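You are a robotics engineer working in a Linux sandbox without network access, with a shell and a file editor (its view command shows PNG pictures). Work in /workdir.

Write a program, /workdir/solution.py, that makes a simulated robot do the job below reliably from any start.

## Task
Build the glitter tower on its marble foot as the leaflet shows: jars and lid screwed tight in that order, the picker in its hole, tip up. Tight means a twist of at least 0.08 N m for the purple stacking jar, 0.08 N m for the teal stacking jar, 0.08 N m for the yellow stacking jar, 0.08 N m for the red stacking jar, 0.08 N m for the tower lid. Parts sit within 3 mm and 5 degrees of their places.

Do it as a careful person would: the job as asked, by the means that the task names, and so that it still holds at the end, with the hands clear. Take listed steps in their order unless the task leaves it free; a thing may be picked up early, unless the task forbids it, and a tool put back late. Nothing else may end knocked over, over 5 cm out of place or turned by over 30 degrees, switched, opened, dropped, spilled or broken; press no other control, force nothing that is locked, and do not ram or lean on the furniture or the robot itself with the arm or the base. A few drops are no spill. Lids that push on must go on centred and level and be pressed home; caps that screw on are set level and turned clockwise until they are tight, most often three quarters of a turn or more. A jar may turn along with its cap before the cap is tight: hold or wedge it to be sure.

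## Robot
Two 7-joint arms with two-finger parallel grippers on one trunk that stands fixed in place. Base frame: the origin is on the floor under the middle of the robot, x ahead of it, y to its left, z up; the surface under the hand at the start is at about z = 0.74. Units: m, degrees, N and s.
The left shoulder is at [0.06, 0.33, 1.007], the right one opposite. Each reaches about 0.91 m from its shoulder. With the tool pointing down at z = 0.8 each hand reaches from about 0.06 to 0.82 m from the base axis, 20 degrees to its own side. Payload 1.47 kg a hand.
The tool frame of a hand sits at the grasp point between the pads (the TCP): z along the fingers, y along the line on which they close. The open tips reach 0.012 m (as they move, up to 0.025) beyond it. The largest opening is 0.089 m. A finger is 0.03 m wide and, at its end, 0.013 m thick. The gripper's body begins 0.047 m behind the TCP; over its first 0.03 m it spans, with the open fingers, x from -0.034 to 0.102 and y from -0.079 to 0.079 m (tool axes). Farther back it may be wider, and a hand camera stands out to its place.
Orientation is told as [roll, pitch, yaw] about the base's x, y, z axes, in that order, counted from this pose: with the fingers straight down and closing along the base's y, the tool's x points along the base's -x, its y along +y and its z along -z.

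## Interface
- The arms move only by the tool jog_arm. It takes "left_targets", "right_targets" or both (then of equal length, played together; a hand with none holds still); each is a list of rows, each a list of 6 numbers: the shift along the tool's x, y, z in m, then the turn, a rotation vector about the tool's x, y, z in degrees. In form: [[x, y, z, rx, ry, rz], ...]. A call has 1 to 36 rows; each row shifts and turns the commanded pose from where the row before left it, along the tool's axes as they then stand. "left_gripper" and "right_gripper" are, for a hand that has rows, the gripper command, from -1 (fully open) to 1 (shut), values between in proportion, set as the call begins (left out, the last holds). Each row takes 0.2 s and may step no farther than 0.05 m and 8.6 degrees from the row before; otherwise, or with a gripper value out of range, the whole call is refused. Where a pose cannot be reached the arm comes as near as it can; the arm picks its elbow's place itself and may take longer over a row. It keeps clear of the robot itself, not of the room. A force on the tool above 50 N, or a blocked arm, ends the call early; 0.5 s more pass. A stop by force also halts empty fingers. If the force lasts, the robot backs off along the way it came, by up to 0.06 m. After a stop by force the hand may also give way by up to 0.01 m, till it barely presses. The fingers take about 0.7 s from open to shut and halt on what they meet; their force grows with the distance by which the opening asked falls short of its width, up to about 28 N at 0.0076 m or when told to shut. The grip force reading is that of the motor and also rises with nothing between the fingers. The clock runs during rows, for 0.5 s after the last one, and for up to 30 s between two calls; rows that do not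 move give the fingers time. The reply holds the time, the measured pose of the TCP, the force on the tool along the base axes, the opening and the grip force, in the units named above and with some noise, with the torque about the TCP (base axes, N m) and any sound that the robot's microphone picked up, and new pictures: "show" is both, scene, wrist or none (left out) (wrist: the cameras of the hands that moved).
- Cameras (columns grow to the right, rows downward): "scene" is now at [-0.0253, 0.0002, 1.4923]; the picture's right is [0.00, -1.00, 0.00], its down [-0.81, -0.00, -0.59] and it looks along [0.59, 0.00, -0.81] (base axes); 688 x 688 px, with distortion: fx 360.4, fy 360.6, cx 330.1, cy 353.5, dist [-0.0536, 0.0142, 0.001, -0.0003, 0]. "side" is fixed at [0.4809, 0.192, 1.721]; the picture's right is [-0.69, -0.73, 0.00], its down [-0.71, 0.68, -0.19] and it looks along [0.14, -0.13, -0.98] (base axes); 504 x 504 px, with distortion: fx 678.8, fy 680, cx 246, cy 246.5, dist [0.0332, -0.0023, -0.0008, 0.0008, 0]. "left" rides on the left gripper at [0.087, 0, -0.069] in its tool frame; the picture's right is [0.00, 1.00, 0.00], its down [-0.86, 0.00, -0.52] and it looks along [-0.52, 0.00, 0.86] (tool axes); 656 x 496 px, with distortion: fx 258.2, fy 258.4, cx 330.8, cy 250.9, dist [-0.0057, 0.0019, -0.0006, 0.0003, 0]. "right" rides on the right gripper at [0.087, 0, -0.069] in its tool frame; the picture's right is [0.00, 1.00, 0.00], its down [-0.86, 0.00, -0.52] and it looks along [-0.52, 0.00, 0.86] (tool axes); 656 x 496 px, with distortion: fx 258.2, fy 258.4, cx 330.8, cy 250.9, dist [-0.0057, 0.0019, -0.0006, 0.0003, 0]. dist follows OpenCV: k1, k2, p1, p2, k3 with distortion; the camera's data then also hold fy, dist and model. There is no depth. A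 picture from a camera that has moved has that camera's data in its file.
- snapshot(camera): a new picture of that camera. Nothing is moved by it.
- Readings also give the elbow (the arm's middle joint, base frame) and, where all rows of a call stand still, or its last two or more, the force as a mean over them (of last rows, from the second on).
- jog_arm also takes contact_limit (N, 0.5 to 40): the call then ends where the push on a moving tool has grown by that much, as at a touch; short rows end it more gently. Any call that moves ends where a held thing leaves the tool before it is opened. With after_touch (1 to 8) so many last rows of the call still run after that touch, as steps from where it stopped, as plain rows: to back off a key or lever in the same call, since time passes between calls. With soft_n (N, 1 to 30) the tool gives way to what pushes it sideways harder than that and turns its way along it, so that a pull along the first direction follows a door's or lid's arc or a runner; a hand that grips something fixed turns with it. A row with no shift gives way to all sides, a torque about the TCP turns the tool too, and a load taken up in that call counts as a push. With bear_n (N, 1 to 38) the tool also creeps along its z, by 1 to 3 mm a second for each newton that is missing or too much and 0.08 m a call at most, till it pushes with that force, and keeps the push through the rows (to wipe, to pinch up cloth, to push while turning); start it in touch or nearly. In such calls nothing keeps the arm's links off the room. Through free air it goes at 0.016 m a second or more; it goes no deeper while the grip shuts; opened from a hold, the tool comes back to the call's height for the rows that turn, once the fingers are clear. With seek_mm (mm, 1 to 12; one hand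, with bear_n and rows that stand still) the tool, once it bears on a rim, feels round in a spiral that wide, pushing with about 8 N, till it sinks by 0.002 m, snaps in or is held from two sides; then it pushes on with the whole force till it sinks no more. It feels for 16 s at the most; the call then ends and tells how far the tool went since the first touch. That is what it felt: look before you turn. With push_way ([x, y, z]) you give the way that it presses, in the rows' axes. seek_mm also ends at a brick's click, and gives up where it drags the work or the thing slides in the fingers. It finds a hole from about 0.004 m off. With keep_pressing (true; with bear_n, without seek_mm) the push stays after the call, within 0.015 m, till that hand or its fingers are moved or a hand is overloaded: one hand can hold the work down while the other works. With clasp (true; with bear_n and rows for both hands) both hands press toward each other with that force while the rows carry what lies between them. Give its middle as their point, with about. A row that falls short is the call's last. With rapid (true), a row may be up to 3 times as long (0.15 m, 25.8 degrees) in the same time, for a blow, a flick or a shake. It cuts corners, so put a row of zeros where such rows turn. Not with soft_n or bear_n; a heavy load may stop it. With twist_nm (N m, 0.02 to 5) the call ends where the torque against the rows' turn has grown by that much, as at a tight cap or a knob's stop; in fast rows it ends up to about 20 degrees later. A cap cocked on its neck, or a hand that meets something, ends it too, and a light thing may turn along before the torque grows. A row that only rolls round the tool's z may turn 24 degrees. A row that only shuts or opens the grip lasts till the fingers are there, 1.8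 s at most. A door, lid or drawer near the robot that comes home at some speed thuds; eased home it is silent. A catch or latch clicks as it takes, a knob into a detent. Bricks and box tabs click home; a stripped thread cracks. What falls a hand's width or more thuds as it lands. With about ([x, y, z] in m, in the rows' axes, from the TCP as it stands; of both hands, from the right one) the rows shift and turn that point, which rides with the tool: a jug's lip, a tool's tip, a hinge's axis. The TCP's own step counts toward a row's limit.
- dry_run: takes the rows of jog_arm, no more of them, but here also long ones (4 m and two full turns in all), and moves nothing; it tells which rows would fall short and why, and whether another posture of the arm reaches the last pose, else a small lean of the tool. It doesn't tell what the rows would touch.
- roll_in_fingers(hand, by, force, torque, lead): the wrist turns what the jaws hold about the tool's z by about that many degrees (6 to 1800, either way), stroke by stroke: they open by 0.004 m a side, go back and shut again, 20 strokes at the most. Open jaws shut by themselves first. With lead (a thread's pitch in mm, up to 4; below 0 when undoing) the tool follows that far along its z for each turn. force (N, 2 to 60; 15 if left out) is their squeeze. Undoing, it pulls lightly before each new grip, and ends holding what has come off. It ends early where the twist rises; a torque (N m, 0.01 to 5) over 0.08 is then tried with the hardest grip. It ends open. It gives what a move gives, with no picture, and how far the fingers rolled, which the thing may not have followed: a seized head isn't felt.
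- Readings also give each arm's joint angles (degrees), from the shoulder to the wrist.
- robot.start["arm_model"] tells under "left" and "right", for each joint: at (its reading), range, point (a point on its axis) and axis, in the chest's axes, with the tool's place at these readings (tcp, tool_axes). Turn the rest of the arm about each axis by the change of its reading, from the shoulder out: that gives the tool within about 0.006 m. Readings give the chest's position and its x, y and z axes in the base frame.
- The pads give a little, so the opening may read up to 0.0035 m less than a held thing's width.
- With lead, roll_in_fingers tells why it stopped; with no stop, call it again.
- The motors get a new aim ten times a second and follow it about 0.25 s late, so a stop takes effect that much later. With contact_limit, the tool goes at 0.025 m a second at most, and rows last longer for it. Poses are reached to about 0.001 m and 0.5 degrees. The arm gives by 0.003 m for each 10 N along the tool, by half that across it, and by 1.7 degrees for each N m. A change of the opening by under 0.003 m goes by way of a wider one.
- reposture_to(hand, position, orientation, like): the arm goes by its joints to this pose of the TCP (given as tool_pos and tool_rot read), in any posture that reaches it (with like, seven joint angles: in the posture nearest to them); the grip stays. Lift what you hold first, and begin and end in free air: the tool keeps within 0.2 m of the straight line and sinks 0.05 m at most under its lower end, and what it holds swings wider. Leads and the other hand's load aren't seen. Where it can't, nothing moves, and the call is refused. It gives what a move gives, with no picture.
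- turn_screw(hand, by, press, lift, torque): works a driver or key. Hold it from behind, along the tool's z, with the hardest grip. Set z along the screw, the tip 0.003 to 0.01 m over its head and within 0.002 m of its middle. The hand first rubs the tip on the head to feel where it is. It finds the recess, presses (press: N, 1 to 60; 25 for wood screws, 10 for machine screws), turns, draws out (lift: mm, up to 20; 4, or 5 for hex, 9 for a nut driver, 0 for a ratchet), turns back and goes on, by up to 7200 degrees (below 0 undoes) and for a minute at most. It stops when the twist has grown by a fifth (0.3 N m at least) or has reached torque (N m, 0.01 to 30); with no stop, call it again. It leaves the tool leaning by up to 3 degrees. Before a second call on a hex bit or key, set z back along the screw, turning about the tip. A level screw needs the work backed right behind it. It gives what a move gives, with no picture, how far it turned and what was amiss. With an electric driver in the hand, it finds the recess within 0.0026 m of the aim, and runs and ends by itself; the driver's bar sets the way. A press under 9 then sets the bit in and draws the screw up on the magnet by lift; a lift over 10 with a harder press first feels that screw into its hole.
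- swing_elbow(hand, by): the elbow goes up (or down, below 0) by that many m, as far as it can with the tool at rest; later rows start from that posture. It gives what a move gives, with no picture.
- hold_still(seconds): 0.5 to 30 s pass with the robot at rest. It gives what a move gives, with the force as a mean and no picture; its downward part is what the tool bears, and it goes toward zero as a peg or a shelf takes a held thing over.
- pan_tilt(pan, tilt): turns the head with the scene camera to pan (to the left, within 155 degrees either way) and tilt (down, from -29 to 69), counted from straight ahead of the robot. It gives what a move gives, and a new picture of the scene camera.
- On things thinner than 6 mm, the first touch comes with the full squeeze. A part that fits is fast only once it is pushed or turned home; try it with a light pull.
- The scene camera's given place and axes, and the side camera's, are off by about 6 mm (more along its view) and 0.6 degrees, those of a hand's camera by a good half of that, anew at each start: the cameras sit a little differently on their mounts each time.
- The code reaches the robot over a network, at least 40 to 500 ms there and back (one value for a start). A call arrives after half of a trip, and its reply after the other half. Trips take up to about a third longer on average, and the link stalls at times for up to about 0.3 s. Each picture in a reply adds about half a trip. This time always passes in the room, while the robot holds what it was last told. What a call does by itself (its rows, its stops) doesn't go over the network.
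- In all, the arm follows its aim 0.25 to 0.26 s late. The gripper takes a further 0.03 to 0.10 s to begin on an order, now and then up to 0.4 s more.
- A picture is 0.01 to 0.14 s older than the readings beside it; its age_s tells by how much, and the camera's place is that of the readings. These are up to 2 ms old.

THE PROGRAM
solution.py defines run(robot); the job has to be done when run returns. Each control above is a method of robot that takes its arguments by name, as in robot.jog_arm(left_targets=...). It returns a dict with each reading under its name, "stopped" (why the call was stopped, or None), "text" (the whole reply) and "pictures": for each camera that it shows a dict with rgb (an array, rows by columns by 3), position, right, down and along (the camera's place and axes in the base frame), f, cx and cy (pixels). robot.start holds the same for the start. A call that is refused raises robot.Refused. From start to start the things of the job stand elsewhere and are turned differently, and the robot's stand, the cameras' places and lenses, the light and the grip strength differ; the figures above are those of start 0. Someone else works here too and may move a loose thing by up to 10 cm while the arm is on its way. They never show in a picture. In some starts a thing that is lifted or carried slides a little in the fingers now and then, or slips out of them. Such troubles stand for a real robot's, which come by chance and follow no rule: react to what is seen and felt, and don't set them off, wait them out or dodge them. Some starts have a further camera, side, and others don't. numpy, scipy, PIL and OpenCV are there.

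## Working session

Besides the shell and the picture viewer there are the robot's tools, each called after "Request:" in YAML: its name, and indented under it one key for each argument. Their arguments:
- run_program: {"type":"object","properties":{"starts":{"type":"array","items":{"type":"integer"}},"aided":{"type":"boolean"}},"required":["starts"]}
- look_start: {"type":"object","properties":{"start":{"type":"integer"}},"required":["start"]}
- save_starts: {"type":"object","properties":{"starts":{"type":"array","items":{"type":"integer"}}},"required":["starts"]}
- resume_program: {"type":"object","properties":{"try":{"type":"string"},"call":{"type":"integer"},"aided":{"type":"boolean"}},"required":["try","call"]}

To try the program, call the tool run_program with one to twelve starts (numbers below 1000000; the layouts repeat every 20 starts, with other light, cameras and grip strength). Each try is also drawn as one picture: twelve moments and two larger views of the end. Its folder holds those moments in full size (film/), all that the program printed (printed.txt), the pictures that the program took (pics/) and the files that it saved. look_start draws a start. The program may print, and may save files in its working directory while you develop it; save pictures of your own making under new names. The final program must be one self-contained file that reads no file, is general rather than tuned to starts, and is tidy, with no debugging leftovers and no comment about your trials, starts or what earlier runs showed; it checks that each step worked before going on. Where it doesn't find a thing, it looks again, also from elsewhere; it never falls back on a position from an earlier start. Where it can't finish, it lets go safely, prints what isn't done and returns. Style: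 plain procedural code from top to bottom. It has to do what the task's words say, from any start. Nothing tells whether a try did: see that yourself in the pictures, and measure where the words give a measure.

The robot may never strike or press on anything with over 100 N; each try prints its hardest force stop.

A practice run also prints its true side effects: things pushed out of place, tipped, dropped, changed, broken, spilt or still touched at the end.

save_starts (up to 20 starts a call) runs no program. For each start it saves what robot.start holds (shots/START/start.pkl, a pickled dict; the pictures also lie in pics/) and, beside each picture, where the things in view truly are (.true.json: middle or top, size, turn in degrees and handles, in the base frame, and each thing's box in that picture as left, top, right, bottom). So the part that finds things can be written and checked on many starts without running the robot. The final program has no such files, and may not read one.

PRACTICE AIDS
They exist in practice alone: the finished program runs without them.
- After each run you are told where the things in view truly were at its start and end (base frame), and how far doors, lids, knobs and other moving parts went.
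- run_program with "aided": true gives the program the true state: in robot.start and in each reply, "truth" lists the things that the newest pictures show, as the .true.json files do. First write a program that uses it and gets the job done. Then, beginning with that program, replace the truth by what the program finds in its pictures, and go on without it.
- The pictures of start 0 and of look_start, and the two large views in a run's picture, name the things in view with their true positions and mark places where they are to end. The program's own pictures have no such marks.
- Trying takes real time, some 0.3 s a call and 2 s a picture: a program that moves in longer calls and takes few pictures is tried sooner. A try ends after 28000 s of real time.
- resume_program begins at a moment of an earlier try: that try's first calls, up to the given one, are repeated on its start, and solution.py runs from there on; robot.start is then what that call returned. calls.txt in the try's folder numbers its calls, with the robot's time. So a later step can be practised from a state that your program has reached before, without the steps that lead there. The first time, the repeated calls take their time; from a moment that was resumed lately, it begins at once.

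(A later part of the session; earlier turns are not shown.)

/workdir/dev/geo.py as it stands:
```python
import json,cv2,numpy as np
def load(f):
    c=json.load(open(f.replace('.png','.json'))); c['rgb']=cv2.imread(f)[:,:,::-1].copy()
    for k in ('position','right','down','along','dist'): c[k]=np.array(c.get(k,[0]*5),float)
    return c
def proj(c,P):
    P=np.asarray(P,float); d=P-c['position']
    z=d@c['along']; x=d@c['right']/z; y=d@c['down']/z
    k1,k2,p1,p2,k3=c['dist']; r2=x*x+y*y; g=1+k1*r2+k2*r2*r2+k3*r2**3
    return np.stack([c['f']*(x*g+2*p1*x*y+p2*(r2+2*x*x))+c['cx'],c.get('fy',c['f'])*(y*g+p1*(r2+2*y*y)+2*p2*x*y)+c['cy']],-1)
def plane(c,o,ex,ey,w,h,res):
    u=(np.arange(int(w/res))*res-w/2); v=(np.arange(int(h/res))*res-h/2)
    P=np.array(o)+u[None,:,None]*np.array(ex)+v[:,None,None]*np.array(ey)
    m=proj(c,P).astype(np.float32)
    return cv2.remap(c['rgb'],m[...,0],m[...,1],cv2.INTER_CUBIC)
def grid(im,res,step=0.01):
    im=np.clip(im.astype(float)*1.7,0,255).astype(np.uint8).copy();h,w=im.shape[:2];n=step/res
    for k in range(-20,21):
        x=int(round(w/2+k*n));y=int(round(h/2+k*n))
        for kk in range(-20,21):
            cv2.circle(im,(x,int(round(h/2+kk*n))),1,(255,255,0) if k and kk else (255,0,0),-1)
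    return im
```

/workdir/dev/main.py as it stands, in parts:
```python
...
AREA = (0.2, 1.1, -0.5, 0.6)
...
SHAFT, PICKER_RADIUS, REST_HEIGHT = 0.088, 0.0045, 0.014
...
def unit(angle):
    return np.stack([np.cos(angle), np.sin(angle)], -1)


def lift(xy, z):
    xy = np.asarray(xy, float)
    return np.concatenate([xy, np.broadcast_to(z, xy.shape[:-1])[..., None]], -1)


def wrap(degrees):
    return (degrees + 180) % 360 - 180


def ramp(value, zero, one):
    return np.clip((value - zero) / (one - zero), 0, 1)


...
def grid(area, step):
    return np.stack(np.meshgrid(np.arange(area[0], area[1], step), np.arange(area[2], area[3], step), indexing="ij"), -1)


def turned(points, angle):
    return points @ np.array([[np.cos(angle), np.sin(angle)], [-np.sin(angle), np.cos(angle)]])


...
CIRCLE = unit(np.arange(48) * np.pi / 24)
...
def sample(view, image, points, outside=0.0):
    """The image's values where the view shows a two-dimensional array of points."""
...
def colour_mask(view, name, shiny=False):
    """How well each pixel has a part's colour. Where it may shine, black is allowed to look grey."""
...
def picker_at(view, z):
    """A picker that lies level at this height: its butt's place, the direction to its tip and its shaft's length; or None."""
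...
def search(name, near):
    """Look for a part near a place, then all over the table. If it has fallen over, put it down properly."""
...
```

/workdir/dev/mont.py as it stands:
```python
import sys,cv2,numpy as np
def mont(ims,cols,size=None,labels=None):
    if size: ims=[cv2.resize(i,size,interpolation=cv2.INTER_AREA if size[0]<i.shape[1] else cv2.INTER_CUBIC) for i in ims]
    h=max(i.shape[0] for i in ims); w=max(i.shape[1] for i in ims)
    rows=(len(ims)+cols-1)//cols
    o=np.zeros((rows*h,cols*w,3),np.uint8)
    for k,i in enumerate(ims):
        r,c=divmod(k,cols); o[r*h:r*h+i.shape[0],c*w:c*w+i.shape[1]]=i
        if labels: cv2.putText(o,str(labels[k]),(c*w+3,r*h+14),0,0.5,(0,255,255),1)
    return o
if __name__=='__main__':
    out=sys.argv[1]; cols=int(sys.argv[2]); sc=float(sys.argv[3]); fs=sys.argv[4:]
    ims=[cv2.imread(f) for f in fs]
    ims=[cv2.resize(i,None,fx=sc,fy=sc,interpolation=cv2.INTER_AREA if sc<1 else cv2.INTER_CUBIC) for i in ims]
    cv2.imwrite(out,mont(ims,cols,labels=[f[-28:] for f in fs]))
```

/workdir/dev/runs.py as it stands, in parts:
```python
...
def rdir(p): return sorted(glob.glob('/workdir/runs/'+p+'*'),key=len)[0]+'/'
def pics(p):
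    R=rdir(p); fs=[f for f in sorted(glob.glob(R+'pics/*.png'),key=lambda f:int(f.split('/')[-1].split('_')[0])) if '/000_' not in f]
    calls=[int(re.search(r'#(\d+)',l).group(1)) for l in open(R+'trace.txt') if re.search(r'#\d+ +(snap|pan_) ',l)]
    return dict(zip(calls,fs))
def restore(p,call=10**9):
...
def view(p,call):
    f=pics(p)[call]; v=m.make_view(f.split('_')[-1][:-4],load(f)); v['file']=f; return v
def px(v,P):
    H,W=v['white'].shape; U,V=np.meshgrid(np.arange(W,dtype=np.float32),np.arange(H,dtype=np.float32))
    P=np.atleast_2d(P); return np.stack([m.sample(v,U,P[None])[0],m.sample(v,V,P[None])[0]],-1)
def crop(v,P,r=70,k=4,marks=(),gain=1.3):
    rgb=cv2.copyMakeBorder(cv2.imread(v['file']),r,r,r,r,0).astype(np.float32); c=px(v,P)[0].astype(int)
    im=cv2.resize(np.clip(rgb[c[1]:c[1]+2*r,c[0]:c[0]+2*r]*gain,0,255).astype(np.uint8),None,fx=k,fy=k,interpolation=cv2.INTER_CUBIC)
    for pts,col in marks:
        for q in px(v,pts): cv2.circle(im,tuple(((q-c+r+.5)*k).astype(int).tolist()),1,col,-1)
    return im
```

Request:
run_program:
  starts: [18,19,0,1,3,4,5,8,10,11,13,15]
  aided: true

```text
start 18: the program ran to its end; ended at 191 s after 111 calls; force stops 0; side effects: none; picture: runs/026_start18/film.png
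truly, at the start (base frame, m): marble foot middle [0.488, 0.048, 0.751], turned -104.0 degrees; black stacking jar middle [0.561, -0.216, 0.756], turned 43.0 degrees; gem picker middle [0.38, -0.123, 0.758], turned -120.0 degrees; purple stacking jar middle [0.556, -0.088, 0.756], turned 67.0 degrees; teal stacking jar middle [0.617, 0.132, 0.756], turned 117.0 degrees; yellow stacking jar middle [0.611, -0.038, 0.756], turned 168.0 degrees; red stacking jar middle [0.814, 0.152, 0.756], turned -57.0 degrees; tower lid middle [0.597, 0.219, 0.747], turned -158.0 degrees; picker rest middle [0.372, -0.118, 0.749], turned -120.0 degrees; glitter tower leaflet middle [0.856, -0.189, 0.873], turned -127.0 degrees
truly, at the end (base frame, m): marble foot middle [0.488, 0.048, 0.751], turned -104.0 degrees; black stacking jar middle [0.561, -0.216, 0.756], turned 43.0 degrees; gem picker middle [0.38, -0.123, 0.758], turned -120.0 degrees; purple stacking jar middle [0.556, -0.088, 0.756], turned 67.0 degrees; teal stacking jar middle [0.617, 0.132, 0.756], turned 117.0 degrees; yellow stacking jar middle [0.611, -0.038, 0.756], turned 168.0 degrees; red stacking jar middle [0.814, 0.152, 0.756], turned -57.0 degrees; tower lid middle [0.597, 0.219, 0.747], turned -158.0 degrees
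Not done: black, purple, teal, yellow, red, lid, picker not in place, because the picker part was not found in a state to be taken.
cpu 419 40 built 0

start 19: the program ran to its end; ended at 679 s after 361 calls; force stops 0; side effects: none; picture: runs/026_start19/film.png
truly, at the start (base frame, m): marble foot middle [0.517, 0.194, 0.751], turned -29.0 degrees; black stacking jar middle [0.456, 0.022, 0.756], turned -176.0 degrees; gem picker middle [0.557, -0.099, 0.758], turned -120.0 degrees; purple stacking jar middle [0.79, 0.067, 0.756], turned 94.0 degrees; teal stacking jar middle [0.589, -0.02, 0.756], turned -87.0 degrees; yellow stacking jar middle [0.649, 0.262, 0.756], turned -148.0 degrees; red stacking jar middle [0.618, 0.055, 0.756], turned 148.0 degrees; tower lid middle [0.667, 0.103, 0.747], turned 172.0 degrees; picker rest middle [0.549, -0.094, 0.749], turned -120.0 degrees; glitter tower leaflet middle [0.807, -0.148, 0.873], turned -138.0 degrees
truly, at the end (base frame, m): marble foot middle [0.518, 0.193, 0.751], turned -29.0 degrees; black stacking jar middle [0.5, 0.204, 0.769], turned 174.0 degrees; gem picker middle [0.554, 0.173, 0.802], turned -29.0 degrees; purple stacking jar middle [0.5, 0.204, 0.795], turned 77.0 degrees; teal stacking jar middle [0.5, 0.204, 0.821], turned 88.0 degrees; yellow stacking jar middle [0.5, 0.204, 0.848], turned 8.0 degrees; red stacking jar middle [0.5, 0.204, 0.874], turned -2.0 degrees; tower lid middle [0.5, 0.204, 0.891], turned -5.0 degrees
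Done: the tower is screwed together and the picker stands in its hole.
cpu 1185 75 built 6

start 0: the program ran to its end; ended at 650 s after 410 calls; force stops 0; side effects: none; picture: runs/026_start0/film.png
truly, at the start (base frame, m): marble foot middle [0.586, 0.036, 0.751], turned 107.0 degrees; black stacking jar middle [0.666, -0.049, 0.756], turned 24.0 degrees; gem picker middle [0.56, -0.111, 0.758], turned -147.0 degrees; purple stacking jar middle [0.574, 0.21, 0.756], turned -135.0 degrees; teal stacking jar middle [0.463, -0.042, 0.756], turned -117.0 degrees; yellow stacking jar middle [0.672, 0.194, 0.756], turned -79.0 degrees; red stacking jar middle [0.409, 0.018, 0.756], turned -154.0 degrees; tower lid middle [0.825, 0.184, 0.747], turned 106.0 degrees; picker rest middle [0.555, -0.103, 0.749], turned -147.0 degrees; light switch rocker middle [0.66, -0.519, 1.193], turned to 7.0 degrees (shut -7.0, open 7.0)
truly, at the end (base frame, m): marble foot middle [0.588, 0.036, 0.751], turned 109.0 degrees; black stacking jar middle [0.594, 0.016, 0.769], turned -14.0 degrees; gem picker middle [0.575, 0.075, 0.802], turned 94.0 degrees; purple stacking jar middle [0.594, 0.016, 0.795], turned -8.0 degrees; teal stacking jar middle [0.594, 0.016, 0.821], turned 141.0 degrees; yellow stacking jar middle [0.594, 0.016, 0.848], turned 64.0 degrees; red stacking jar middle [0.594, 0.016, 0.874], turned 24.0 degrees; tower lid middle [0.594, 0.016, 0.891], turned -118.0 degrees
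truly, parts that move: light switch rocker turns from -7 (shut) to 7 (open) degrees: 7 at the start, 7 to 7 on the way, 7 at the end
Not done: picker not in place, because the picker part was not found in a state to be taken.
cpu 1121 67 built 6

start 1: the program ran to its end; ended at 725 s after 439 calls; force stops 0; side effects: gt picker on the floor; picture: runs/026_start1/film.png
truly, at the start (base frame, m): marble foot middle [0.651, 0.267, 0.751], turned -94.0 degrees; black stacking jar middle [0.628, 0.108, 0.756], turned -130.0 degrees; gem picker middle [0.574, -0.018, 0.758], turned -135.0 degrees; purple stacking jar middle [0.804, 0.311, 0.756], turned 145.0 degrees; teal stacking jar middle [0.66, 0.029, 0.756], turned -38.0 degrees; yellow stacking jar middle [0.832, 0.212, 0.756], turned 3.0 degrees; red stacking jar middle [0.442, 0.024, 0.756], turned 85.0 degrees; tower lid middle [0.514, 0.181, 0.747], turned -93.0 degrees; picker rest middle [0.567, -0.011, 0.749], turned -135.0 degrees; glitter tower leaflet middle [0.814, -0.101, 0.873], turned -118.0 degrees
truly, at the end (base frame, m): marble foot middle [0.651, 0.267, 0.751], turned -94.0 degrees; black stacking jar middle [0.653, 0.287, 0.769], turned -145.0 degrees; gem picker middle [0.284, -0.371, 0.004], turned 33.0 degrees; purple stacking jar middle [0.653, 0.287, 0.795], turned -72.0 degrees; teal stacking jar middle [0.653, 0.287, 0.821], turned 145.0 degrees; yellow stacking jar middle [0.653, 0.287, 0.848], turned -174.0 degrees; red stacking jar middle [0.653, 0.287, 0.874], turned -65.0 degrees; tower lid middle [0.653, 0.287, 0.891], turned 100.0 degrees
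truly, parts that move: light switch rocker turns from -7 (shut) to 7 (open) degrees: 7 at the start, 7 to 7 on the way, 7 at the end
Not done: picker not in place, because the picker part was not found in a state to be taken.
cpu 1209 70 built 6

start 3: the program ran to its end; ended at 752 s after 412 calls; force stops 0; side effects: none; picture: runs/026_start3/film.png
truly, at the start (base frame, m): marble foot middle [0.56, 0.03, 0.751], turned 128.0 degrees; black stacking jar middle [0.757, 0.074, 0.756], turned -124.0 degrees; gem picker middle [0.489, -0.119, 0.758], turned -126.0 degrees; purple stacking jar middle [0.743, 0.334, 0.756], turned -78.0 degrees; teal stacking jar middle [0.465, 0.156, 0.756], turned -28.0 degrees; yellow stacking jar middle [0.648, -0.04, 0.756], turned 118.0 degrees; red stacking jar middle [0.39, -0.075, 0.756], turned -58.0 degrees; tower lid middle [0.7, 0.124, 0.747], turned 104.0 degrees; picker rest middle [0.481, -0.113, 0.749], turned -126.0 degrees
truly, at the end (base frame, m): marble foot middle [0.561, 0.029, 0.751], turned 128.0 degrees; black stacking jar middle [0.574, 0.013, 0.769], turned 152.0 degrees; gem picker middle [0.535, 0.062, 0.802], turned -20.0 degrees; purple stacking jar middle [0.574, 0.013, 0.795], turned 4.0 degrees; teal stacking jar middle [0.574, 0.013, 0.821], turned 87.0 degrees; yellow stacking jar middle [0.574, 0.013, 0.848], turned 27.0 degrees; red stacking jar middle [0.574, 0.013, 0.874], turned 152.0 degrees; tower lid middle [0.574, 0.013, 0.891], turned -123.0 degrees
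Done: the tower is screwed together and the picker stands in its hole.
cpu 1243 57 built 6

start 4: the program ran to its end; ended at 929 s after 502 calls; force stops 0; side effects: none; picture: runs/026_start4/film.png
truly, at the start (base frame, m): marble foot middle [0.734, 0.197, 0.751], turned -152.0 degrees; black stacking jar middle [0.789, 0.077, 0.756], turned -141.0 degrees; gem picker middle [0.58, -0.048, 0.758], turned -135.0 degrees; purple stacking jar middle [0.572, 0.215, 0.756], turned 116.0 degrees; teal stacking jar middle [0.597, -0.173, 0.756], turned 71.0 degrees; yellow stacking jar middle [0.67, 0.058, 0.756], turned 129.0 degrees; red stacking jar middle [0.724, -0.099, 0.756], turned 73.0 degrees; tower lid middle [0.832, 0.264, 0.747], turned -105.0 degrees; picker rest middle [0.573, -0.041, 0.749], turned -135.0 degrees
truly, at the end (base frame, m): marble foot middle [0.695, 0.201, 0.751], turned -143.0 degrees; black stacking jar middle [0.712, 0.213, 0.769], turned -146.0 degrees; gem picker middle [0.661, 0.177, 0.802], turned -53.0 degrees; purple stacking jar middle [0.712, 0.213, 0.795], turned -92.0 degrees; teal stacking jar middle [0.712, 0.213, 0.821], turned -97.0 degrees; yellow stacking jar middle [0.712, 0.213, 0.848], turned -48.0 degrees; red stacking jar middle [0.712, 0.213, 0.874], turned -93.0 degrees; tower lid middle [0.712, 0.213, 0.891], turned 68.0 degrees
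truly, parts that move: light switch rocker turns from -7 (shut) to 7 (open) degrees: 7 at the start, 7 to 7 on the way, 7 at the end
Done: the tower is screwed together and the picker stands in its hole.
cpu 1424 88 built 6

start 5: the program ran to its end; ended at 655 s after 351 calls; force stops 0; side effects: none; picture: runs/026_start5/film.png
truly, at the start (base frame, m): marble foot middle [0.715, 0.272, 0.751], turned -1.0 degrees; black stacking jar middle [0.689, 0.123, 0.756], turned 50.0 degrees; gem picker middle [0.475, -0.053, 0.758], turned -155.0 degrees; purple stacking jar middle [0.537, 0.011, 0.756], turned 151.0 degrees; teal stacking jar middle [0.589, 0.067, 0.756], turned -179.0 degrees; yellow stacking jar middle [0.805, 0.032, 0.756], turned 129.0 degrees; red stacking jar middle [0.598, -0.075, 0.756], turned -45.0 degrees; tower lid middle [0.853, 0.244, 0.747], turned -152.0 degrees; picker rest middle [0.471, -0.045, 0.749], turned -155.0 degrees
truly, at the end (base frame, m): marble foot middle [0.698, 0.273, 0.751], turned -1.0 degrees; black stacking jar middle [0.679, 0.274, 0.769], turned 34.0 degrees; gem picker middle [0.74, 0.273, 0.802], turned -1.0 degrees; purple stacking jar middle [0.679, 0.274, 0.795], turned -13.0 degrees; teal stacking jar middle [0.679, 0.274, 0.821], turned 15.0 degrees; yellow stacking jar middle [0.679, 0.274, 0.848], turned -49.0 degrees; red stacking jar middle [0.679, 0.274, 0.874], turned 159.0 degrees; tower lid middle [0.679, 0.274, 0.891], turned 16.0 degrees
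Done: the tower is screwed together and the picker stands in its hole.
cpu 1147 55 built 6

start 8: the program ran to its end; ended at 944 s after 455 calls; force stops 0; side effects: none; picture: runs/026_start8/film.png
truly, at the start (base frame, m): marble foot middle [0.523, 0.085, 0.751], turned 128.0 degrees; black stacking jar middle [0.657, 0.19, 0.756], turned 51.0 degrees; gem picker middle [0.504, -0.094, 0.758], turned -152.0 degrees; purple stacking jar middle [0.675, 0.106, 0.756], turned -46.0 degrees; teal stacking jar middle [0.419, -0.132, 0.756], turned -177.0 degrees; yellow stacking jar middle [0.706, 0.28, 0.756], turned -146.0 degrees; red stacking jar middle [0.758, 0.172, 0.756], turned -114.0 degrees; tower lid middle [0.649, 0.015, 0.747], turned -124.0 degrees; picker rest middle [0.5, -0.086, 0.749], turned -152.0 degrees; glitter tower leaflet middle [0.777, -0.188, 0.873], turned -121.0 degrees
truly, at the end (base frame, m): marble foot middle [0.519, 0.088, 0.751], turned 131.0 degrees; black stacking jar middle [0.532, 0.073, 0.769], turned 13.0 degrees; gem picker middle [0.518, -0.076, 0.748], turned -43.0 degrees; purple stacking jar middle [0.532, 0.073, 0.795], turned 7.0 degrees; teal stacking jar middle [0.532, 0.073, 0.821], turned -1.0 degrees; yellow stacking jar middle [0.532, 0.073, 0.848], turned -5.0 degrees; red stacking jar middle [0.532, 0.073, 0.874], turned 53.0 degrees; tower lid middle [0.532, 0.073, 0.891], turned 51.0 degrees
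Not done: picker not in place, because the picker is not in its hole.
cpu 1456 94 built 6

start 10: the program ran to its end; ended at 623 s after 366 calls; force stops 0; side effects: none; picture: runs/026_start10/film.png
truly, at the start (base frame, m): marble foot middle [0.683, 0.142, 0.751], turned -57.0 degrees; black stacking jar middle [0.505, 0.151, 0.756], turned 120.0 degrees; gem picker middle [0.581, 0.028, 0.758], turned -168.0 degrees; purple stacking jar middle [0.819, 0.264, 0.756], turned -176.0 degrees; teal stacking jar middle [0.761, 0.21, 0.756], turned 67.0 degrees; yellow stacking jar middle [0.704, 0.397, 0.756], turned -49.0 degrees; red stacking jar middle [0.62, 0.29, 0.756], turned 111.0 degrees; tower lid middle [0.716, 0.273, 0.747], turned -138.0 degrees; picker rest middle [0.579, 0.037, 0.749], turned -168.0 degrees
truly, at the end (base frame, m): marble foot middle [0.684, 0.142, 0.751], turned -57.0 degrees; black stacking jar middle [0.673, 0.158, 0.769], turned 93.0 degrees; gem picker middle [0.707, 0.106, 0.802], turned -57.0 degrees; purple stacking jar middle [0.673, 0.158, 0.795], turned 88.0 degrees; teal stacking jar middle [0.673, 0.158, 0.821], turned -106.0 degrees; yellow stacking jar middle [0.673, 0.158, 0.848], turned 89.0 degrees; red stacking jar middle [0.673, 0.158, 0.874], turned -93.0 degrees; tower lid middle [0.673, 0.158, 0.891], turned 30.0 degrees
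Done: the tower is screwed together and the picker stands in its hole.
cpu 1075 50 built 6

start 11: the program ran to its end; ended at 634 s after 348 calls; force stops 0; side effects: none; picture: runs/026_start11/film.png
truly, at the start (base frame, m): marble foot middle [0.667, 0.06, 0.751], turned -5.0 degrees; black stacking jar middle [0.541, 0.131, 0.756], turned -50.0 degrees; gem picker middle [0.563, -0.094, 0.758], turned -138.0 degrees; purple stacking jar middle [0.565, 0.237, 0.756], turned -140.0 degrees; teal stacking jar middle [0.432, 0.014, 0.756], turned 136.0 degrees; yellow stacking jar middle [0.616, -0.044, 0.756], turned -31.0 degrees; red stacking jar middle [0.485, 0.179, 0.756], turned -8.0 degrees; tower lid middle [0.68, 0.252, 0.747], turned 87.0 degrees; picker rest middle [0.557, -0.087, 0.749], turned -138.0 degrees; glitter tower leaflet middle [0.819, -0.113, 0.873], turned -134.0 degrees
truly, at the end (base frame, m): marble foot middle [0.655, 0.067, 0.751], turned -11.0 degrees; black stacking jar middle [0.635, 0.07, 0.769], turned -85.0 degrees; gem picker middle [0.696, 0.059, 0.802], turned -8.0 degrees; purple stacking jar middle [0.635, 0.07, 0.795], turned -5.0 degrees; teal stacking jar middle [0.635, 0.07, 0.821], turned -57.0 degrees; yellow stacking jar middle [0.635, 0.07, 0.848], turned -178.0 degrees; red stacking jar middle [0.635, 0.07, 0.874], turned 142.0 degrees; tower lid middle [0.635, 0.07, 0.891], turned -115.0 degrees
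Done: the tower is screwed together and the picker stands in its hole.
cpu 1112 62 built 6

start 13: the program ran to its end; ended at 446 s after 189 calls; force stops 0; side effects: none; picture: runs/026_start13/film.png
truly, at the start (base frame, m): marble foot middle [0.533, 0.099, 0.751], turned -25.0 degrees; black stacking jar middle [0.67, 0.352, 0.756], turned -94.0 degrees; gem picker middle [0.452, -0.04, 0.758], turned -148.0 degrees; purple stacking jar middle [0.753, 0.264, 0.756], turned 4.0 degrees; teal stacking jar middle [0.659, 0.05, 0.756], turned -153.0 degrees; yellow stacking jar middle [0.696, -0.01, 0.756], turned 101.0 degrees; red stacking jar middle [0.656, 0.207, 0.756], turned -123.0 degrees; tower lid middle [0.894, 0.247, 0.747], turned 84.0 degrees; picker rest middle [0.447, -0.032, 0.749], turned -148.0 degrees
truly, at the end (base frame, m): marble foot middle [0.536, 0.098, 0.751], turned -25.0 degrees; black stacking jar middle [0.565, 0.21, 0.756], turned 18.0 degrees; gem picker middle [0.452, -0.04, 0.758], turned -148.0 degrees; purple stacking jar middle [0.753, 0.264, 0.756], turned 4.0 degrees; teal stacking jar middle [0.659, 0.05, 0.756], turned -153.0 degrees; yellow stacking jar middle [0.609, -0.024, 0.756], turned 119.0 degrees; red stacking jar middle [0.656, 0.207, 0.756], turned -123.0 degrees; tower lid middle [0.612, 0.285, 0.747], turned 85.0 degrees
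truly, parts that move: light switch rocker turns from -7 (shut) to 7 (open) degrees: 7 at the start, 7 to 7 on the way, 7 at the end
Not done: black, purple, teal, yellow, red, lid, picker not in place, because the black part was not found in a state to be taken.
cpu 749 104 built 0

start 15: the program ran to its end; ended at 775 s after 440 calls; force stops 0; side effects: none; picture: runs/026_start15/film.png
truly, at the start (base frame, m): marble foot middle [0.673, 0.186, 0.751], turned -120.0 degrees; black stacking jar middle [0.673, -0.072, 0.756], turned -55.0 degrees; gem picker middle [0.512, 0.046, 0.758], turned -107.0 degrees; purple stacking jar middle [0.761, 0.064, 0.756], turned -109.0 degrees; teal stacking jar middle [0.597, 0.248, 0.756], turned 40.0 degrees; yellow stacking jar middle [0.719, 0.335, 0.756], turned -153.0 degrees; red stacking jar middle [0.505, -0.139, 0.756], turned 99.0 degrees; tower lid middle [0.875, 0.198, 0.747], turned -92.0 degrees; picker rest middle [0.503, 0.049, 0.749], turned -107.0 degrees; glitter tower leaflet middle [0.867, -0.123, 0.873], turned -127.0 degrees
truly, at the end (base frame, m): marble foot middle [0.674, 0.186, 0.751], turned -120.0 degrees; black stacking jar middle [0.685, 0.203, 0.769], turned -83.0 degrees; gem picker middle [0.652, 0.15, 0.802], turned -121.0 degrees; purple stacking jar middle [0.685, 0.203, 0.795], turned 94.0 degrees; teal stacking jar middle [0.685, 0.203, 0.821], turned -170.0 degrees; yellow stacking jar middle [0.685, 0.203, 0.848], turned -9.0 degrees; red stacking jar middle [0.685, 0.203, 0.874], turned -62.0 degrees; tower lid middle [0.685, 0.203, 0.891], turned 57.0 degrees
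truly, parts that move: light switch rocker turns from -7 (shut) to 7 (open) degrees: 7 at the start, 7 to 7 on the way, 7 at the end
Done: the tower is screwed together and the picker stands in its hole.
cpu 1293 69 built 6
```

```bash
cd /workdir; cat > dev/t25.py <<'E'
from runs import *
p='026_start18'; restore(p,40); P=pics(p); cs=sorted(P)
T=np.array([.38,-.123,.758])
ims=[]
for c in cs:
    v=view(p,c); q=px(v,T)[0]
    r=[m.picker_at(v,m.TABLE+m.PICKER_RADIUS+z) for z in (0.014,0)]
    print(c,v['camera'],q.round(),r)
    if q[0]>0 and len(ims)<8: ims.append(crop(v,T,75,2))
while len(ims)<8: ims.append(ims[0]*0)
cv2.imwrite('/workdir/v/a.png',np.vstack([np.hstack(ims[:4]),np.hstack(ims[4:])]))
E
cd dev; python3 t25.py
```

```text
3 scene [396. 441.] [None, None]
6 right [120.  32.] [None, None]
9 right [195. 309.] [None, None]
12 right [398. 344.] [None, None]
15 right [555. 158.] [None, None]
20 left [0. 0.] [None, None]
23 left [0. 0.] [None, None]
26 left [439. 406.] [None, None]
29 left [121. 366.] [None, None]
31 left [220. 354.] [None, None]
34 left [522. 292.] [(array([ 0.32986689, -0.09235267, -0.54468094,  0.7585    ]), np.float64(0.08089715180606817)), (array([ 0.31247141, -0.09867795, -0.54533671,  0.7445    ]), np.float64(0.08501473838465923))]
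37 left [0. 0.] [None, None]
39 left [311. 296.] [(array([ 0.32825441, -0.09224477, -0.51441781,  0.7585    ]), np.float64(0.08695862905006033)), (array([ 0.33990251, -0.09286651, -0.51514993,  0.7445    ]), np.float64(0.09142456484219308))]
42 left [291. 213.] [(array([ 0.32797051, -0.09348657, -0.51730416,  0.7585    ]), np.float64(0.08298613508364436)), (array([ 0.32611742, -0.08660885, -0.51852905,  0.7445    ]), np.float64(0.08732448507217003))]
45 left [390. 247.] [(array([ 0.32993927, -0.09280477, -0.5118974 ,  0.7585    ]), np.float64(0.08445160531419932)), (array([ 0.32868612, -0.10136547, -0.51223641,  0.7445    ]), np.float64(0.08902827782409851))]
47 left [220. 355.] [None, None]
50 left [521. 293.] [(array([ 0.3298938 , -0.09262418, -0.54637973,  0.7585    ]), np.float64(0.08055348678443808)), (array([ 0.31233668, -0.0989038 , -0.54435396,  0.7445    ]), np.float64(0.08501881175333477))]
53 left [0. 0.] [None, None]
55 left [313. 296.] [(array([ 0.32822545, -0.09229277, -0.50725091,  0.7585    ]), np.float64(0.08773545642693473)), (array([ 0.34008972, -0.09303704, -0.50749321,  0.7445    ]), np.float64(0.0926886882025598))]
58 left [291. 212.] [(array([ 0.32816207, -0.09340627, -0.51964048,  0.7585    ]), np.float64(0.08274084229537465)), (array([ 0.32629562, -0.08667283, -0.51934814,  0.7445    ]), np.float64(0.08770120485611957))]
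61 left [391. 248.] [(array([ 0.32968706, -0.09336314, -0.50983099,  0.7585    ]), np.float64(0.08434079312087335)), (array([ 0.32840572, -0.10197259, -0.51023803,  0.7445    ]), np.float64(0.08891282988026661))]
63 left [ 72. 372.] [None, None]
66 left [576. 379.] [None, None]
69 left [0. 0.] [None, None]
71 left [360. 156.] [(array([ 0.32822432, -0.09318245, -0.51454563,  0.7585    ]), np.float64(0.08510379002571888)), (array([ 0.32993253, -0.09069912, -0.51437901,  0.7445    ]), np.float64(0.08957043732971509))]
74 left [397. 292.] [None, None]
77 left [242. 279.] [(array([ 0.32897393, -0.09273952, -0.51598013,  0.7585    ]), np.float64(0.08324482686006154)), (array([ 0.31982178, -0.10100476, -0.51770104,  0.7445    ]), np.float64(0.08770520764795955))]
79 left [384. 249.] [(array([ 0.32943521, -0.09292019, -0.51044913,  0.7585    ]), np.float64(0.08444633032909996)), (array([ 0.32792374, -0.10144236, -0.51179134,  0.7445    ]), np.float64(0.088536050335599))]
82 left [296. 218.] [(array([ 0.32809778, -0.09351934, -0.51878944,  0.7585    ]), np.float64(0.08273746920258944)), (array([ 0.32574974, -0.0867531 , -0.51927088,  0.7445    ]), np.float64(0.08683267017246726))]
85 left [313. 291.] [(array([ 0.32850276, -0.09269211, -0.51125928,  0.7585    ]), np.float64(0.08783139620726918)), (array([ 0.33959598, -0.09302588, -0.5116909 ,  0.7445    ]), np.float64(0.0918084718192812))]
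87 left [0. 0.] [None, None]
90 left [521. 329.] [(array([ 0.33072913, -0.09221595, -0.55812873,  0.7585    ]), np.float64(0.08050212677433641)), (array([ 0.30941674, -0.09871532, -0.55834708,  0.7445    ]), np.float64(0.08495316624641663))]
93 left [124. 335.] [(array([ 0.32979069, -0.09230196, -0.5170129 ,  0.7585    ]), np.float64(0.08324172132306892)), (array([ 0.31447713, -0.10973326, -0.51656083,  0.7445    ]), np.float64(0.08759070597351622))]
95 left [386. 241.] [(array([ 0.32959143, -0.09303369, -0.50638461,  0.7585    ]), np.float64(0.08462900889130492)), (array([ 0.32828321, -0.1010883 , -0.50744842,  0.7445    ]), np.float64(0.08880478037668707))]
98 left [287. 220.] [(array([ 0.32792839, -0.09344055, -0.51926583,  0.7585    ]), np.float64(0.0823674237872415)), (array([ 0.32616282, -0.08603253, -0.52078311,  0.7445    ]), np.float64(0.08684024614911263))]
101 left [322. 295.] [(array([ 0.3281944 , -0.09235045, -0.5110624 ,  0.7585    ]), np.float64(0.08695927852671176)), (array([ 0.33959959, -0.09251958, -0.51038386,  0.7445    ]), np.float64(0.09132207748177656))]
103 left [0. 0.] [None, None]
106 left [654. 280.] [None, None]
109 left [204. 408.] [None, None]
```

View /workdir/v/a.png

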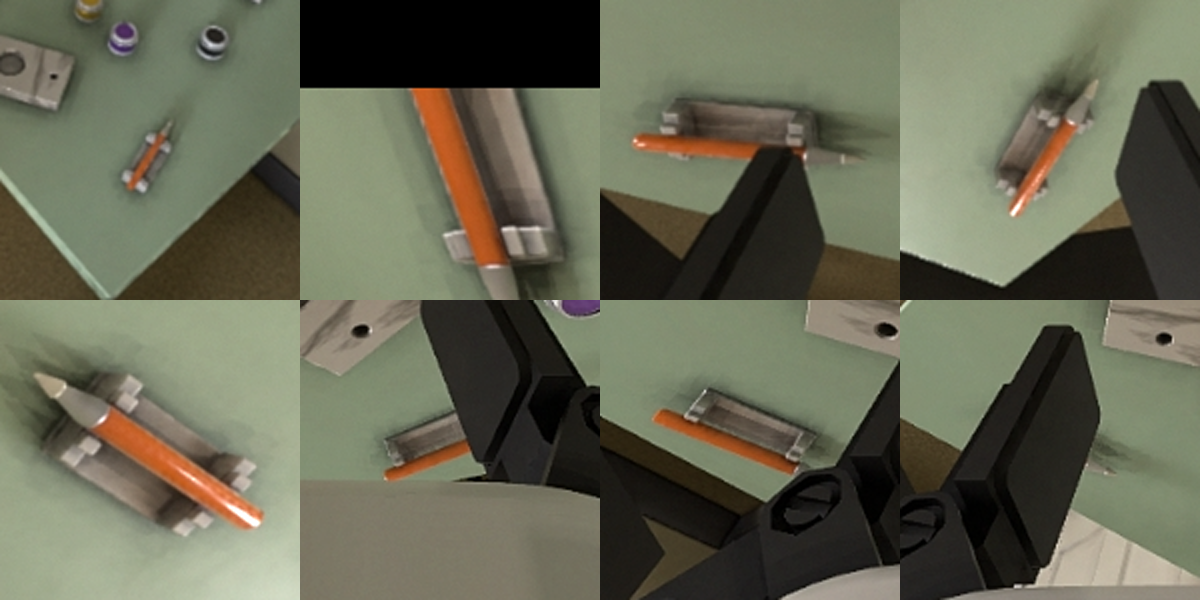

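```bash
cd /workdir; cat > dev/t25.py <<'E'
from runs import *
p='026_start18'; restore(p,40); P=pics(p); cs=sorted(P)
T=np.array([.38,-.123,.758]); z=.7585
ims=[]
for c in (3,12,15,31,34,42):
    v=view(p,c); cells=m.grid((.3,.46,-.19,-.05),.001)
    mk=m.sample(v,m.colour_mask(v,'picker'),m.lift(cells,z)); g=m.sample(v,v['green'],m.lift(cells,z))
    ims.append(cv2.resize((np.dstack([mk*0,g*.6,mk])*255).astype(np.uint8),None,fx=2,fy=2,interpolation=0))
    line=m.lift(np.array([.329,-.093])+np.linspace(-.004,.1,27)[:,None]*m.unit(-.515),z)[None]
    print(c,'hue',m.sample(v,v['hue'],line)[0].round().astype(int).tolist()); print('  sat',(m.sample(v,v['saturation'],line)[0]*100).round().astype(int).tolist())
cv2.imwrite('/workdir/v/a.png',np.vstack([np.hstack(ims[:3]),np.hstack(ims[3:])]))
E
cd dev; python3 t25.py
```

```text
3 hue [-116, -58, -41, -38, -37, -37, -39, -42, -43, -44, -43, -43, -41, -40, -41, -41, -40, -39, -36, -33, -33, -35, -36, -36, -47, -86, -115]
  sat [15, 26, 47, 57, 62, 62, 64, 69, 74, 76, 73, 71, 69, 69, 66, 64, 63, 63, 59, 52, 52, 55, 49, 31, 14, 8, 9]
12 hue [-144, -15, 4, 1, -9, -17, -23, -28, -30, -31, -30, -32, -35, -41, -44, -45, -46, -46, -45, -45, -45, -42, -8, -55, -152, -133, -143]
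  sat [10, 5, 12, 14, 25, 34, 45, 52, 57, 57, 55, 56, 64, 76, 84, 87, 85, 87, 84, 85, 85, 77, 20, 1, 2, 3, 4]
15 hue [-173, 92, 102, 96, 52, 1, -19, -27, -27, -25, -24, -28, -33, -41, -46, -46, -43, -44, -44, -46, -46, -44, 4, 130, 140, 120, -25]
  sat [10, 5, 7, 8, 7, 21, 40, 53, 54, 50, 45, 50, 60, 77, 89, 90, 82, 88, 88, 91, 90, 87, 20, 3, 2, 1, 2]
31 hue [-146, -136, -54, -10, -68, 105, 58, -69, -91, -75, -123, -102, -109, -120, -126, -111, -123, -120, -119, -119, -130, -139, -94, -9, -130, -129, -131]
  sat [16, 16, 2, 3, 1, 2, 2, 10, 17, 6, 6, 8, 7, 8, 9, 8, 8, 7, 6, 5, 4, 2, 5, 2, 3, 4, 4]
34 hue [-141, -56, -38, -41, -42, -43, -43, -46, -47, -50, -49, -49, -47, -47, -48, -48, -47, -47, -47, -47, -46, -47, -36, -49, -126, -135, -131]
  sat [14, 18, 56, 74, 76, 76, 77, 86, 91, 96, 91, 93, 90, 90, 90, 89, 89, 88, 88, 88, 88, 88, 53, 3, 4, 5, 6]
42 hue [-143, -40, -42, -47, -45, -48, -47, -49, -48, -50, -50, -50, -52, -48, -52, -50, -50, -50, -52, -51, -50, -52, -38, -100, -136, -115, -120]
  sat [14, 31, 73, 88, 83, 91, 89, 95, 95, 98, 97, 98, 104, 95, 107, 99, 101, 100, 103, 101, 98, 103, 60, 3, 2, 2, 4]
```

View /workdir/v/a.png

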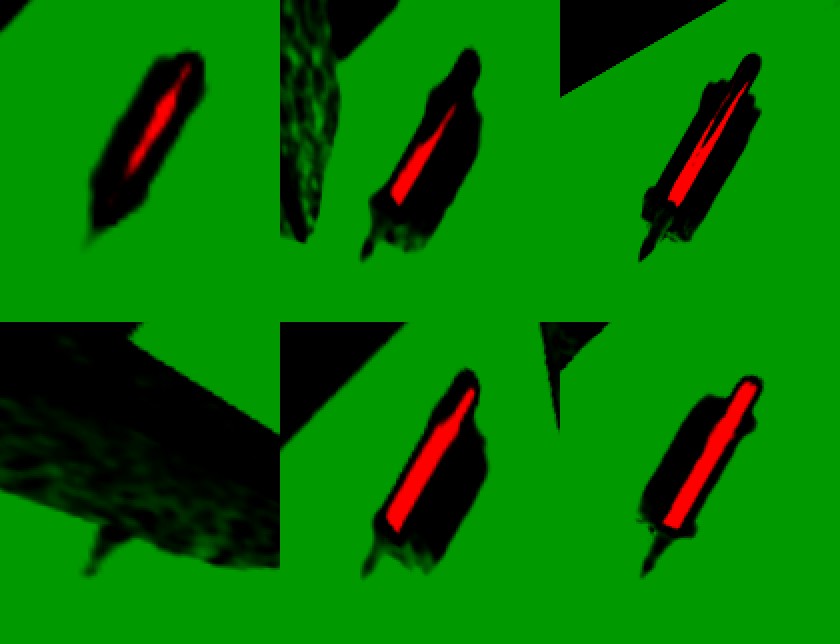

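```bash
cd /workdir; cat > dev/t26.py <<'E'
# dataset of picker views: sampled strips, so that tests are quick
from runs import *
out=[]
for R in sorted(glob.glob('/workdir/runs/02[3-6]_start*')):
    p=R.split('/')[-1]
    try: L=open(R+'/trace.txt').read().split('\n')
    except: continue
    if not any('= mounts' in l for l in L): continue
    restore(p,0 if glob.glob(R+'/state_*') else 10**9); P=pics(p); T=None; tr={}
    for l in L:
        if '> hand_over' in l or '> relay_picker' in l or 'DROP picker' in l: break
        b=re.search(r'TRUE gem picker (\[.*\]) (\S+) (\S+)',l)
        if b: T=(np.array(eval(b.group(1))),float(b.group(3)))
        b=re.search(r'#(\d+) +(snap|pan_)',l)
        if b: tr[int(b.group(1))]=None
        if T is not None:
            for c in tr:
                if tr[c] is None or c==max(tr): tr[c]=T
    n=0; cs=[c for c in sorted(tr) if tr[c] is not None and c in P]
    for c in cs[:9]+cs[9:-2:6]+cs[-2:]:
        C,yaw=tr[c]; a=np.radians(yaw+90); butt=C[:2]-0.0575*m.unit(a)
        v=view(p,c); q=px(v,m.lift(butt+np.array([-.005,.12])[:,None]*m.unit(a),C[2]))
        if q.min()<1 or abs(C[2]-.758)>.002: continue
        line=m.lift(butt+np.linspace(0,.115,30)[:,None]*m.unit(a),C[2])[None]
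        if (m.sample(v,v['colour'],line)[0,:,2]<-1.15).sum()>1: continue   # hidden by a finger
        out.append((p,c,np.r_[butt,a])); n+=1
    print(p,n,end='; ',flush=True)
pickle.dump(out,open('/workdir/dev/picker_set.pkl','wb')); print(len(out))
E
cd dev; time python3 t26.py
```

```text
023_start10 10; 023_start8 12; 023_start9 10; 024_start1 9; 024_start10 7; 024_start11 7; 024_start12 7; 024_start13 7; 024_start3 9; 024_start4 8; 024_start5 13; 024_start6 8; 024_start7 8; 024_start8 11; 024_start9 6; 025_start0 9; 025_start10 8; 025_start12 12; 025_start14 8; 025_start15 15; 025_start16 8; 025_start17 9; 025_start2 8; 025_start6 8; 025_start7 12; 025_start8 9; 025_start9 11; 026_start0 10; 026_start1 8; 026_start10 12; 026_start11 9; 026_start13 6; 026_start15 11; 026_start18 6; 026_start19 6; 026_start3 9; 026_start4 12; 026_start5 11; 026_start8 12; 361
real	2m53.755s
user	1m50.000s
sys	0m6.505s
```

```bash
cd /workdir; cat > dev/t27.py <<'E'
from runs import *
from main import *
S=pickle.load(open('/workdir/dev/picker_set.pkl','rb'))
def orange(view): return ramp(np.abs(wrap(view["hue"]+38)),36,26)*ramp(view["saturation"],0.22,0.34)
def new(view,z,info):
    cells, mask = grid(AREA, 0.001), orange(view)
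    _, labels, stats, _ = cv2.connectedComponentsWithStats((sample(view, mask, lift(cells, z)) > 0.5).astype(np.uint8))
    steps, along_picker = np.arange(-100, 100) * 0.001, np.arange(-14, 104) * 0.001
    on_shaft, on_table = (along_picker >= 0) & (along_picker < SHAFT), along_picker < 0
    for label in np.flatnonzero((stats[:, cv2.CC_STAT_AREA] > 300) & (stats[:, cv2.CC_STAT_AREA] < 1600)):
        points = cells[labels == label]
        middle = points.mean(0)
        _, spread, (along, across) = np.linalg.svd(points - middle, full_matrices=False)
        if spread[0] < 5 * spread[1] or sample(view, view["green"], lift(middle + CIRCLE[None] * 0.05, z)).mean() < 0.5:
            continue
        fits = []
        for way in (along, -along):
            strip = lift(middle + steps[:, None] * way + np.linspace(-0.003, 0.003, 5)[:, None, None] * across, z)
            shaft, table = sample(view, mask, strip).max(0), sample(view, view["green"], strip, 0.5)[2]
            misses = np.correlate(1 - shaft, on_shaft) + np.correlate(shaft, ~on_shaft) + 0.5 * (np.correlate(1 - table, on_table) + np.correlate(table, ~on_table))
            fits.append((misses.min(), *(middle + (steps[misses.argmin()] - along_picker[0]) * way), np.arctan2(way[1], way[0]), z))
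        best, other = sorted(fits)
        info.append((round(best[0],1),round(other[0],1)))
        if best[0] < 22 and other[0] > best[0] + 5:
            return np.array(best[1:])
    return None
R=[]; last=None
for p,c,T in S[int(sys.argv[1])::2]:
    if p!=last: restore(p,0 if glob.glob(rdir(p)+'state_*') else 10**9); last=p
    v=view(p,c); info=[]; o=m.picker_at(v,.7585); n=new(v,.7585,info)
    e=[np.r_[turned(x[:2]-T[:2],-T[2])*1000,wrap(np.degrees(x[2]-T[2]))] if x is not None else np.full(3,np.nan) for x in (o and o[0],n)]
    R.append((p,c,v['camera'],e[0],e[1],info))
pickle.dump(R,open('/tmp/pk%s.pkl'%sys.argv[1],'wb'))
E
cat > dev/t28.py <<'E'
import pickle,numpy as np
R=sum((pickle.load(open('/tmp/pk%d.pkl'%i,'rb')) for i in (0,1)),[])
np.set_printoptions(precision=1,suppress=True)
for cam in('scene','left','right'):
  for k in (3,4):
    E=np.array([r[k] for r in R if r[2]==cam]); ok=~np.isnan(E[:,0])
    print(cam,'old' if k==3 else 'new',ok.sum(),len(E),'med',np.median(E[ok],0),'p95',np.percentile(abs(E[ok]),95,axis=0),'max',abs(E[ok]).max(0))
for r in R:
    if np.isnan(r[4][0]) or abs(r[4][0])>5 or abs(r[4][1])>3 or abs(r[4][2])>3: print(*r)
E
cd dev; (python3 t27.py 0 & python3 t27.py 1; wait); python3 t28.py | cut -c1-150
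```

```text
scene old 24 52 med [-0.5  0.1  0. ] p95 [2.4 1.2 1.3] max [3.1 1.5 2.6]
scene new 41 52 med [-2.  -0.4  0.7] p95 [3.1 1.2 1.4] max [4.  1.8 1.6]
left old 147 173 med [-1.5  0.2 -0.3] p95 [5.9 2.8 2. ] max [ 9.2 11.   3.7]
left new 150 173 med [-1.6  0.  -0.1] p95 [4.4 2.5 1.1] max [102.6   9.6 179. ]
right old 124 136 med [-1.2  0.1 -0.3] p95 [3.4 2.4 1.8] max [8.7 3.5 2. ]
right new 134 136 med [-1.8 -0.1  0.1] p95 [3.9 2.1 1. ] max [4.3 3.9 1.7]
023_start10 4 scene [-0.3 -0.2 -0. ] [nan nan nan] []
023_start10 150 scene [ 0.2  0.4 -0.6] [nan nan nan] []
023_start10 253 scene [-0.   0.6 -0.6] [nan nan nan] []
023_start10 292 scene [ 0.3  0.8 -0.8] [nan nan nan] []
024_start13 26 left [-0.6  1.6 -0.7] [nan nan nan] []
024_start3 6 right [ 2.7 -3.5 -1.8] [-0.6 -3.9 -1.4] [(np.float32(12.4), np.float32(21.3))]
024_start7 89 left [0.1 0.2 0.5] [nan nan nan] []
024_start8 135 left [nan nan nan] [nan nan nan] [(np.float32(16.2), np.float32(16.2))]
024_start9 131 left [nan nan nan] [nan nan nan] []
025_start0 66 left [-4.5  0.2  0.2] [-5.   0.1  0. ] [(np.float32(2.0), np.float32(15.6))]
025_start7 149 left [0.2 0.5 0.3] [nan nan nan] []
026_start0 207 left [-2.3  0.2 -0.8] [nan nan nan] [(np.float32(17.1), np.float32(19.9))]
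026_start1 211 left [nan nan nan] [-5.1 -0.6  0.4] [(np.float32(6.6), np.float32(17.4))]
026_start10 241 left [nan nan nan] [nan nan nan] []
026_start11 200 left [nan nan nan] [nan nan nan] [(np.float32(15.4), np.float32(15.9))]
026_start13 26 left [-9.  10.5 -3. ] [-9.   9.6 -2.3] [(np.float32(5.3), np.float32(17.5))]
026_start15 15 right [nan nan nan] [nan nan nan] []
026_start15 23 left [-2.7 -0.1 -0.7] [nan nan nan] []
026_start18 63 left [nan nan nan] [nan nan nan] []
026_start19 293 left [nan nan nan] [nan nan nan] []
026_start3 62 left [-2.8  0.9 -0.5] [nan nan nan] []
026_start8 84 left [-3.1 -2.8 -0.2] [-3.3 -3.2 -0.1] [(np.float32(3.5), np.float32(15.1))]
023_start10 105 scene [-0.1  0.2 -0.3] [nan nan nan] []
023_start10 284 scene [-0.1  0.6 -0.6] [nan nan nan] []
023_start10 297 scene [-0.   0.7 -0.7] [nan nan nan] []
024_start12 3 scene [nan nan nan] [nan nan nan] []
024_start3 190 left [nan nan nan] [nan nan nan] [(np.float32(12.9), np.float32(14.0))]
024_start5 218 left [-3.4  4.3 -1.3] [-2.1  4.  -0.2] [(np.float32(5.3), np.float32(16.8))]
024_start7 29 left [nan nan nan] [nan nan nan] []
024_start8 62 left [nan nan nan] [nan nan nan] []
024_start8 155 left [nan nan nan] [nan nan nan] [(np.float32(19.5), np.float32(19.6))]
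024_start9 134 left [nan nan nan] [nan nan nan] []
025_start10 4 scene [-0.3 -0.2 -0.1] [nan nan nan] []
025_start14 3 scene [nan nan nan] [nan nan nan] []
025_start15 15 right [nan nan nan] [nan nan nan] []
025_start15 23 left [-3.1  1.  -0.9] [nan nan nan] []
025_start7 29 left [nan nan nan] [nan nan nan] []
025_start8 124 left [nan nan nan] [102.6  -0.8 179. ] [(np.float32(21.8), np.float32(27.6))]
025_start9 102 left [nan nan nan] [nan nan nan] []
025_start9 148 left [nan nan nan] [nan nan nan] []
026_start0 66 left [-4.7  0.9 -0. ] [-5.6  0.7 -0.1] [(np.float32(2.5), np.float32(15.8))]
026_start10 4 scene [-0.9  0.3 -0. ] [nan nan nan] []
026_start11 158 left [nan nan nan] [nan nan nan] []
026_start13 23 left [-9.2 11.  -3.7] [-9.5  9.6 -2.5] [(np.float32(4.3), np.float32(18.0))]
026_start13 29 left [-8.7  9.6 -2.4] [-6.9  9.4 -2.5] [(np.float32(4.0), np.float32(18.5))]
026_start13 170 left [ 2.6  3.7 -2.2] [ 3.   3.6 -2.2] [(np.float32(3.2), np.float32(17.5))]
026_start19 58 left [nan nan nan] [nan nan nan] []
026_start8 114 left [-2.5 -3.5 -0.6] [-3.  -4.2  0.1] [(np.float32(2.4), np.float32(15.6))]
```

```bash
cd /workdir; cat > dev/t29.py <<'E'
from runs import *
from main import *
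S={(p,c):T for p,c,T in pickle.load(open('/workdir/dev/picker_set.pkl','rb'))}
def orange(view): return ramp(np.abs(wrap(view["hue"]+38)),36,26)*ramp(view["saturation"],0.22,0.34)
ims=[]
for a in sys.argv[1:]:
    p,c=a.split('#'); c=int(c); restore(p,0 if glob.glob(rdir(p)+'state_*') else 10**9); v=view(p,c); T=S[p,c]
    mid=T[:2]+.057*unit(T[2]); cells=lift(grid(np.repeat(mid,2)+[-.09,.09,-.09,.09],.001),.7585)
    rgb=sample(v,cv2.imread(v['file']).astype(np.float32),cells)*1.2
    mk=np.dstack([sample(v,orange(v),cells),sample(v,v['green'],cells)*.5,sample(v,colour_mask(v,'picker'),cells)])*255
    ims.append(np.clip(np.vstack([rgb,mk]),0,255).astype(np.uint8))
cv2.imwrite('/workdir/v/a.png',np.hstack(ims))
E
cd dev; python3 t29.py 023_start10#4 024_start13#26 025_start15#23 025_start8#124 026_start0#207 024_start7#89 024_start12#3 025_start15#15
```

```text
Traceback (most recent call last):
  File "/workdir/dev/t29.py", line 12, in <module>
    cv2.imwrite('/workdir/v/a.png',np.hstack(ims))
                                   ~~~~~~~~~^^^^^
ValueError: all the input array dimensions except for the concatenation axis must match exactly, but along dimension 0, the array at index 0 has size 360 and the array at index 1 has size 362
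```

View /workdir/v/a.png

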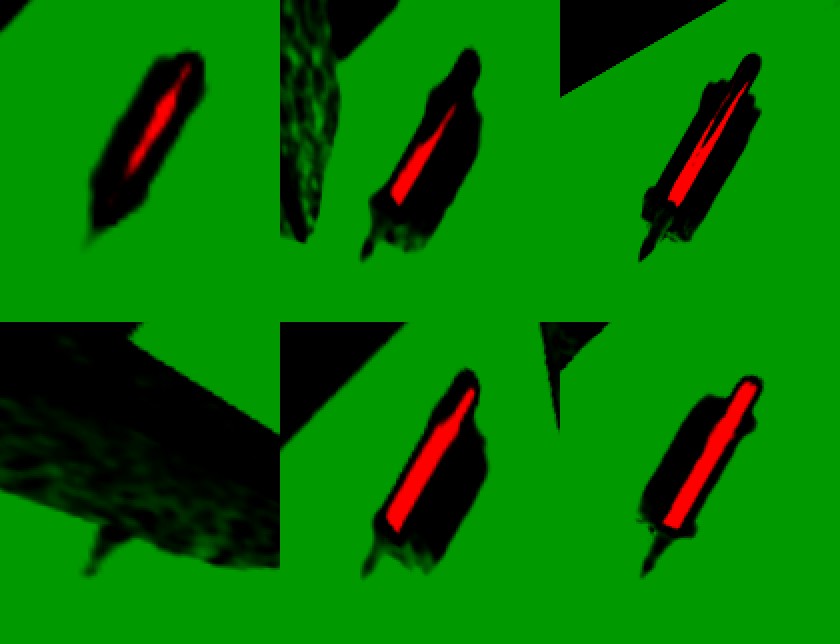

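```bash
cd /workdir/dev; sed -i 's/.001),.7585)/.001)[:178,:178],.7585)/' t29.py; python3 t29.py 023_start10#4 024_start13#26 025_start15#23 025_start8#124 026_start0#207 024_start7#89 024_start12#3 025_start15#15
```

```text
(no output)
```

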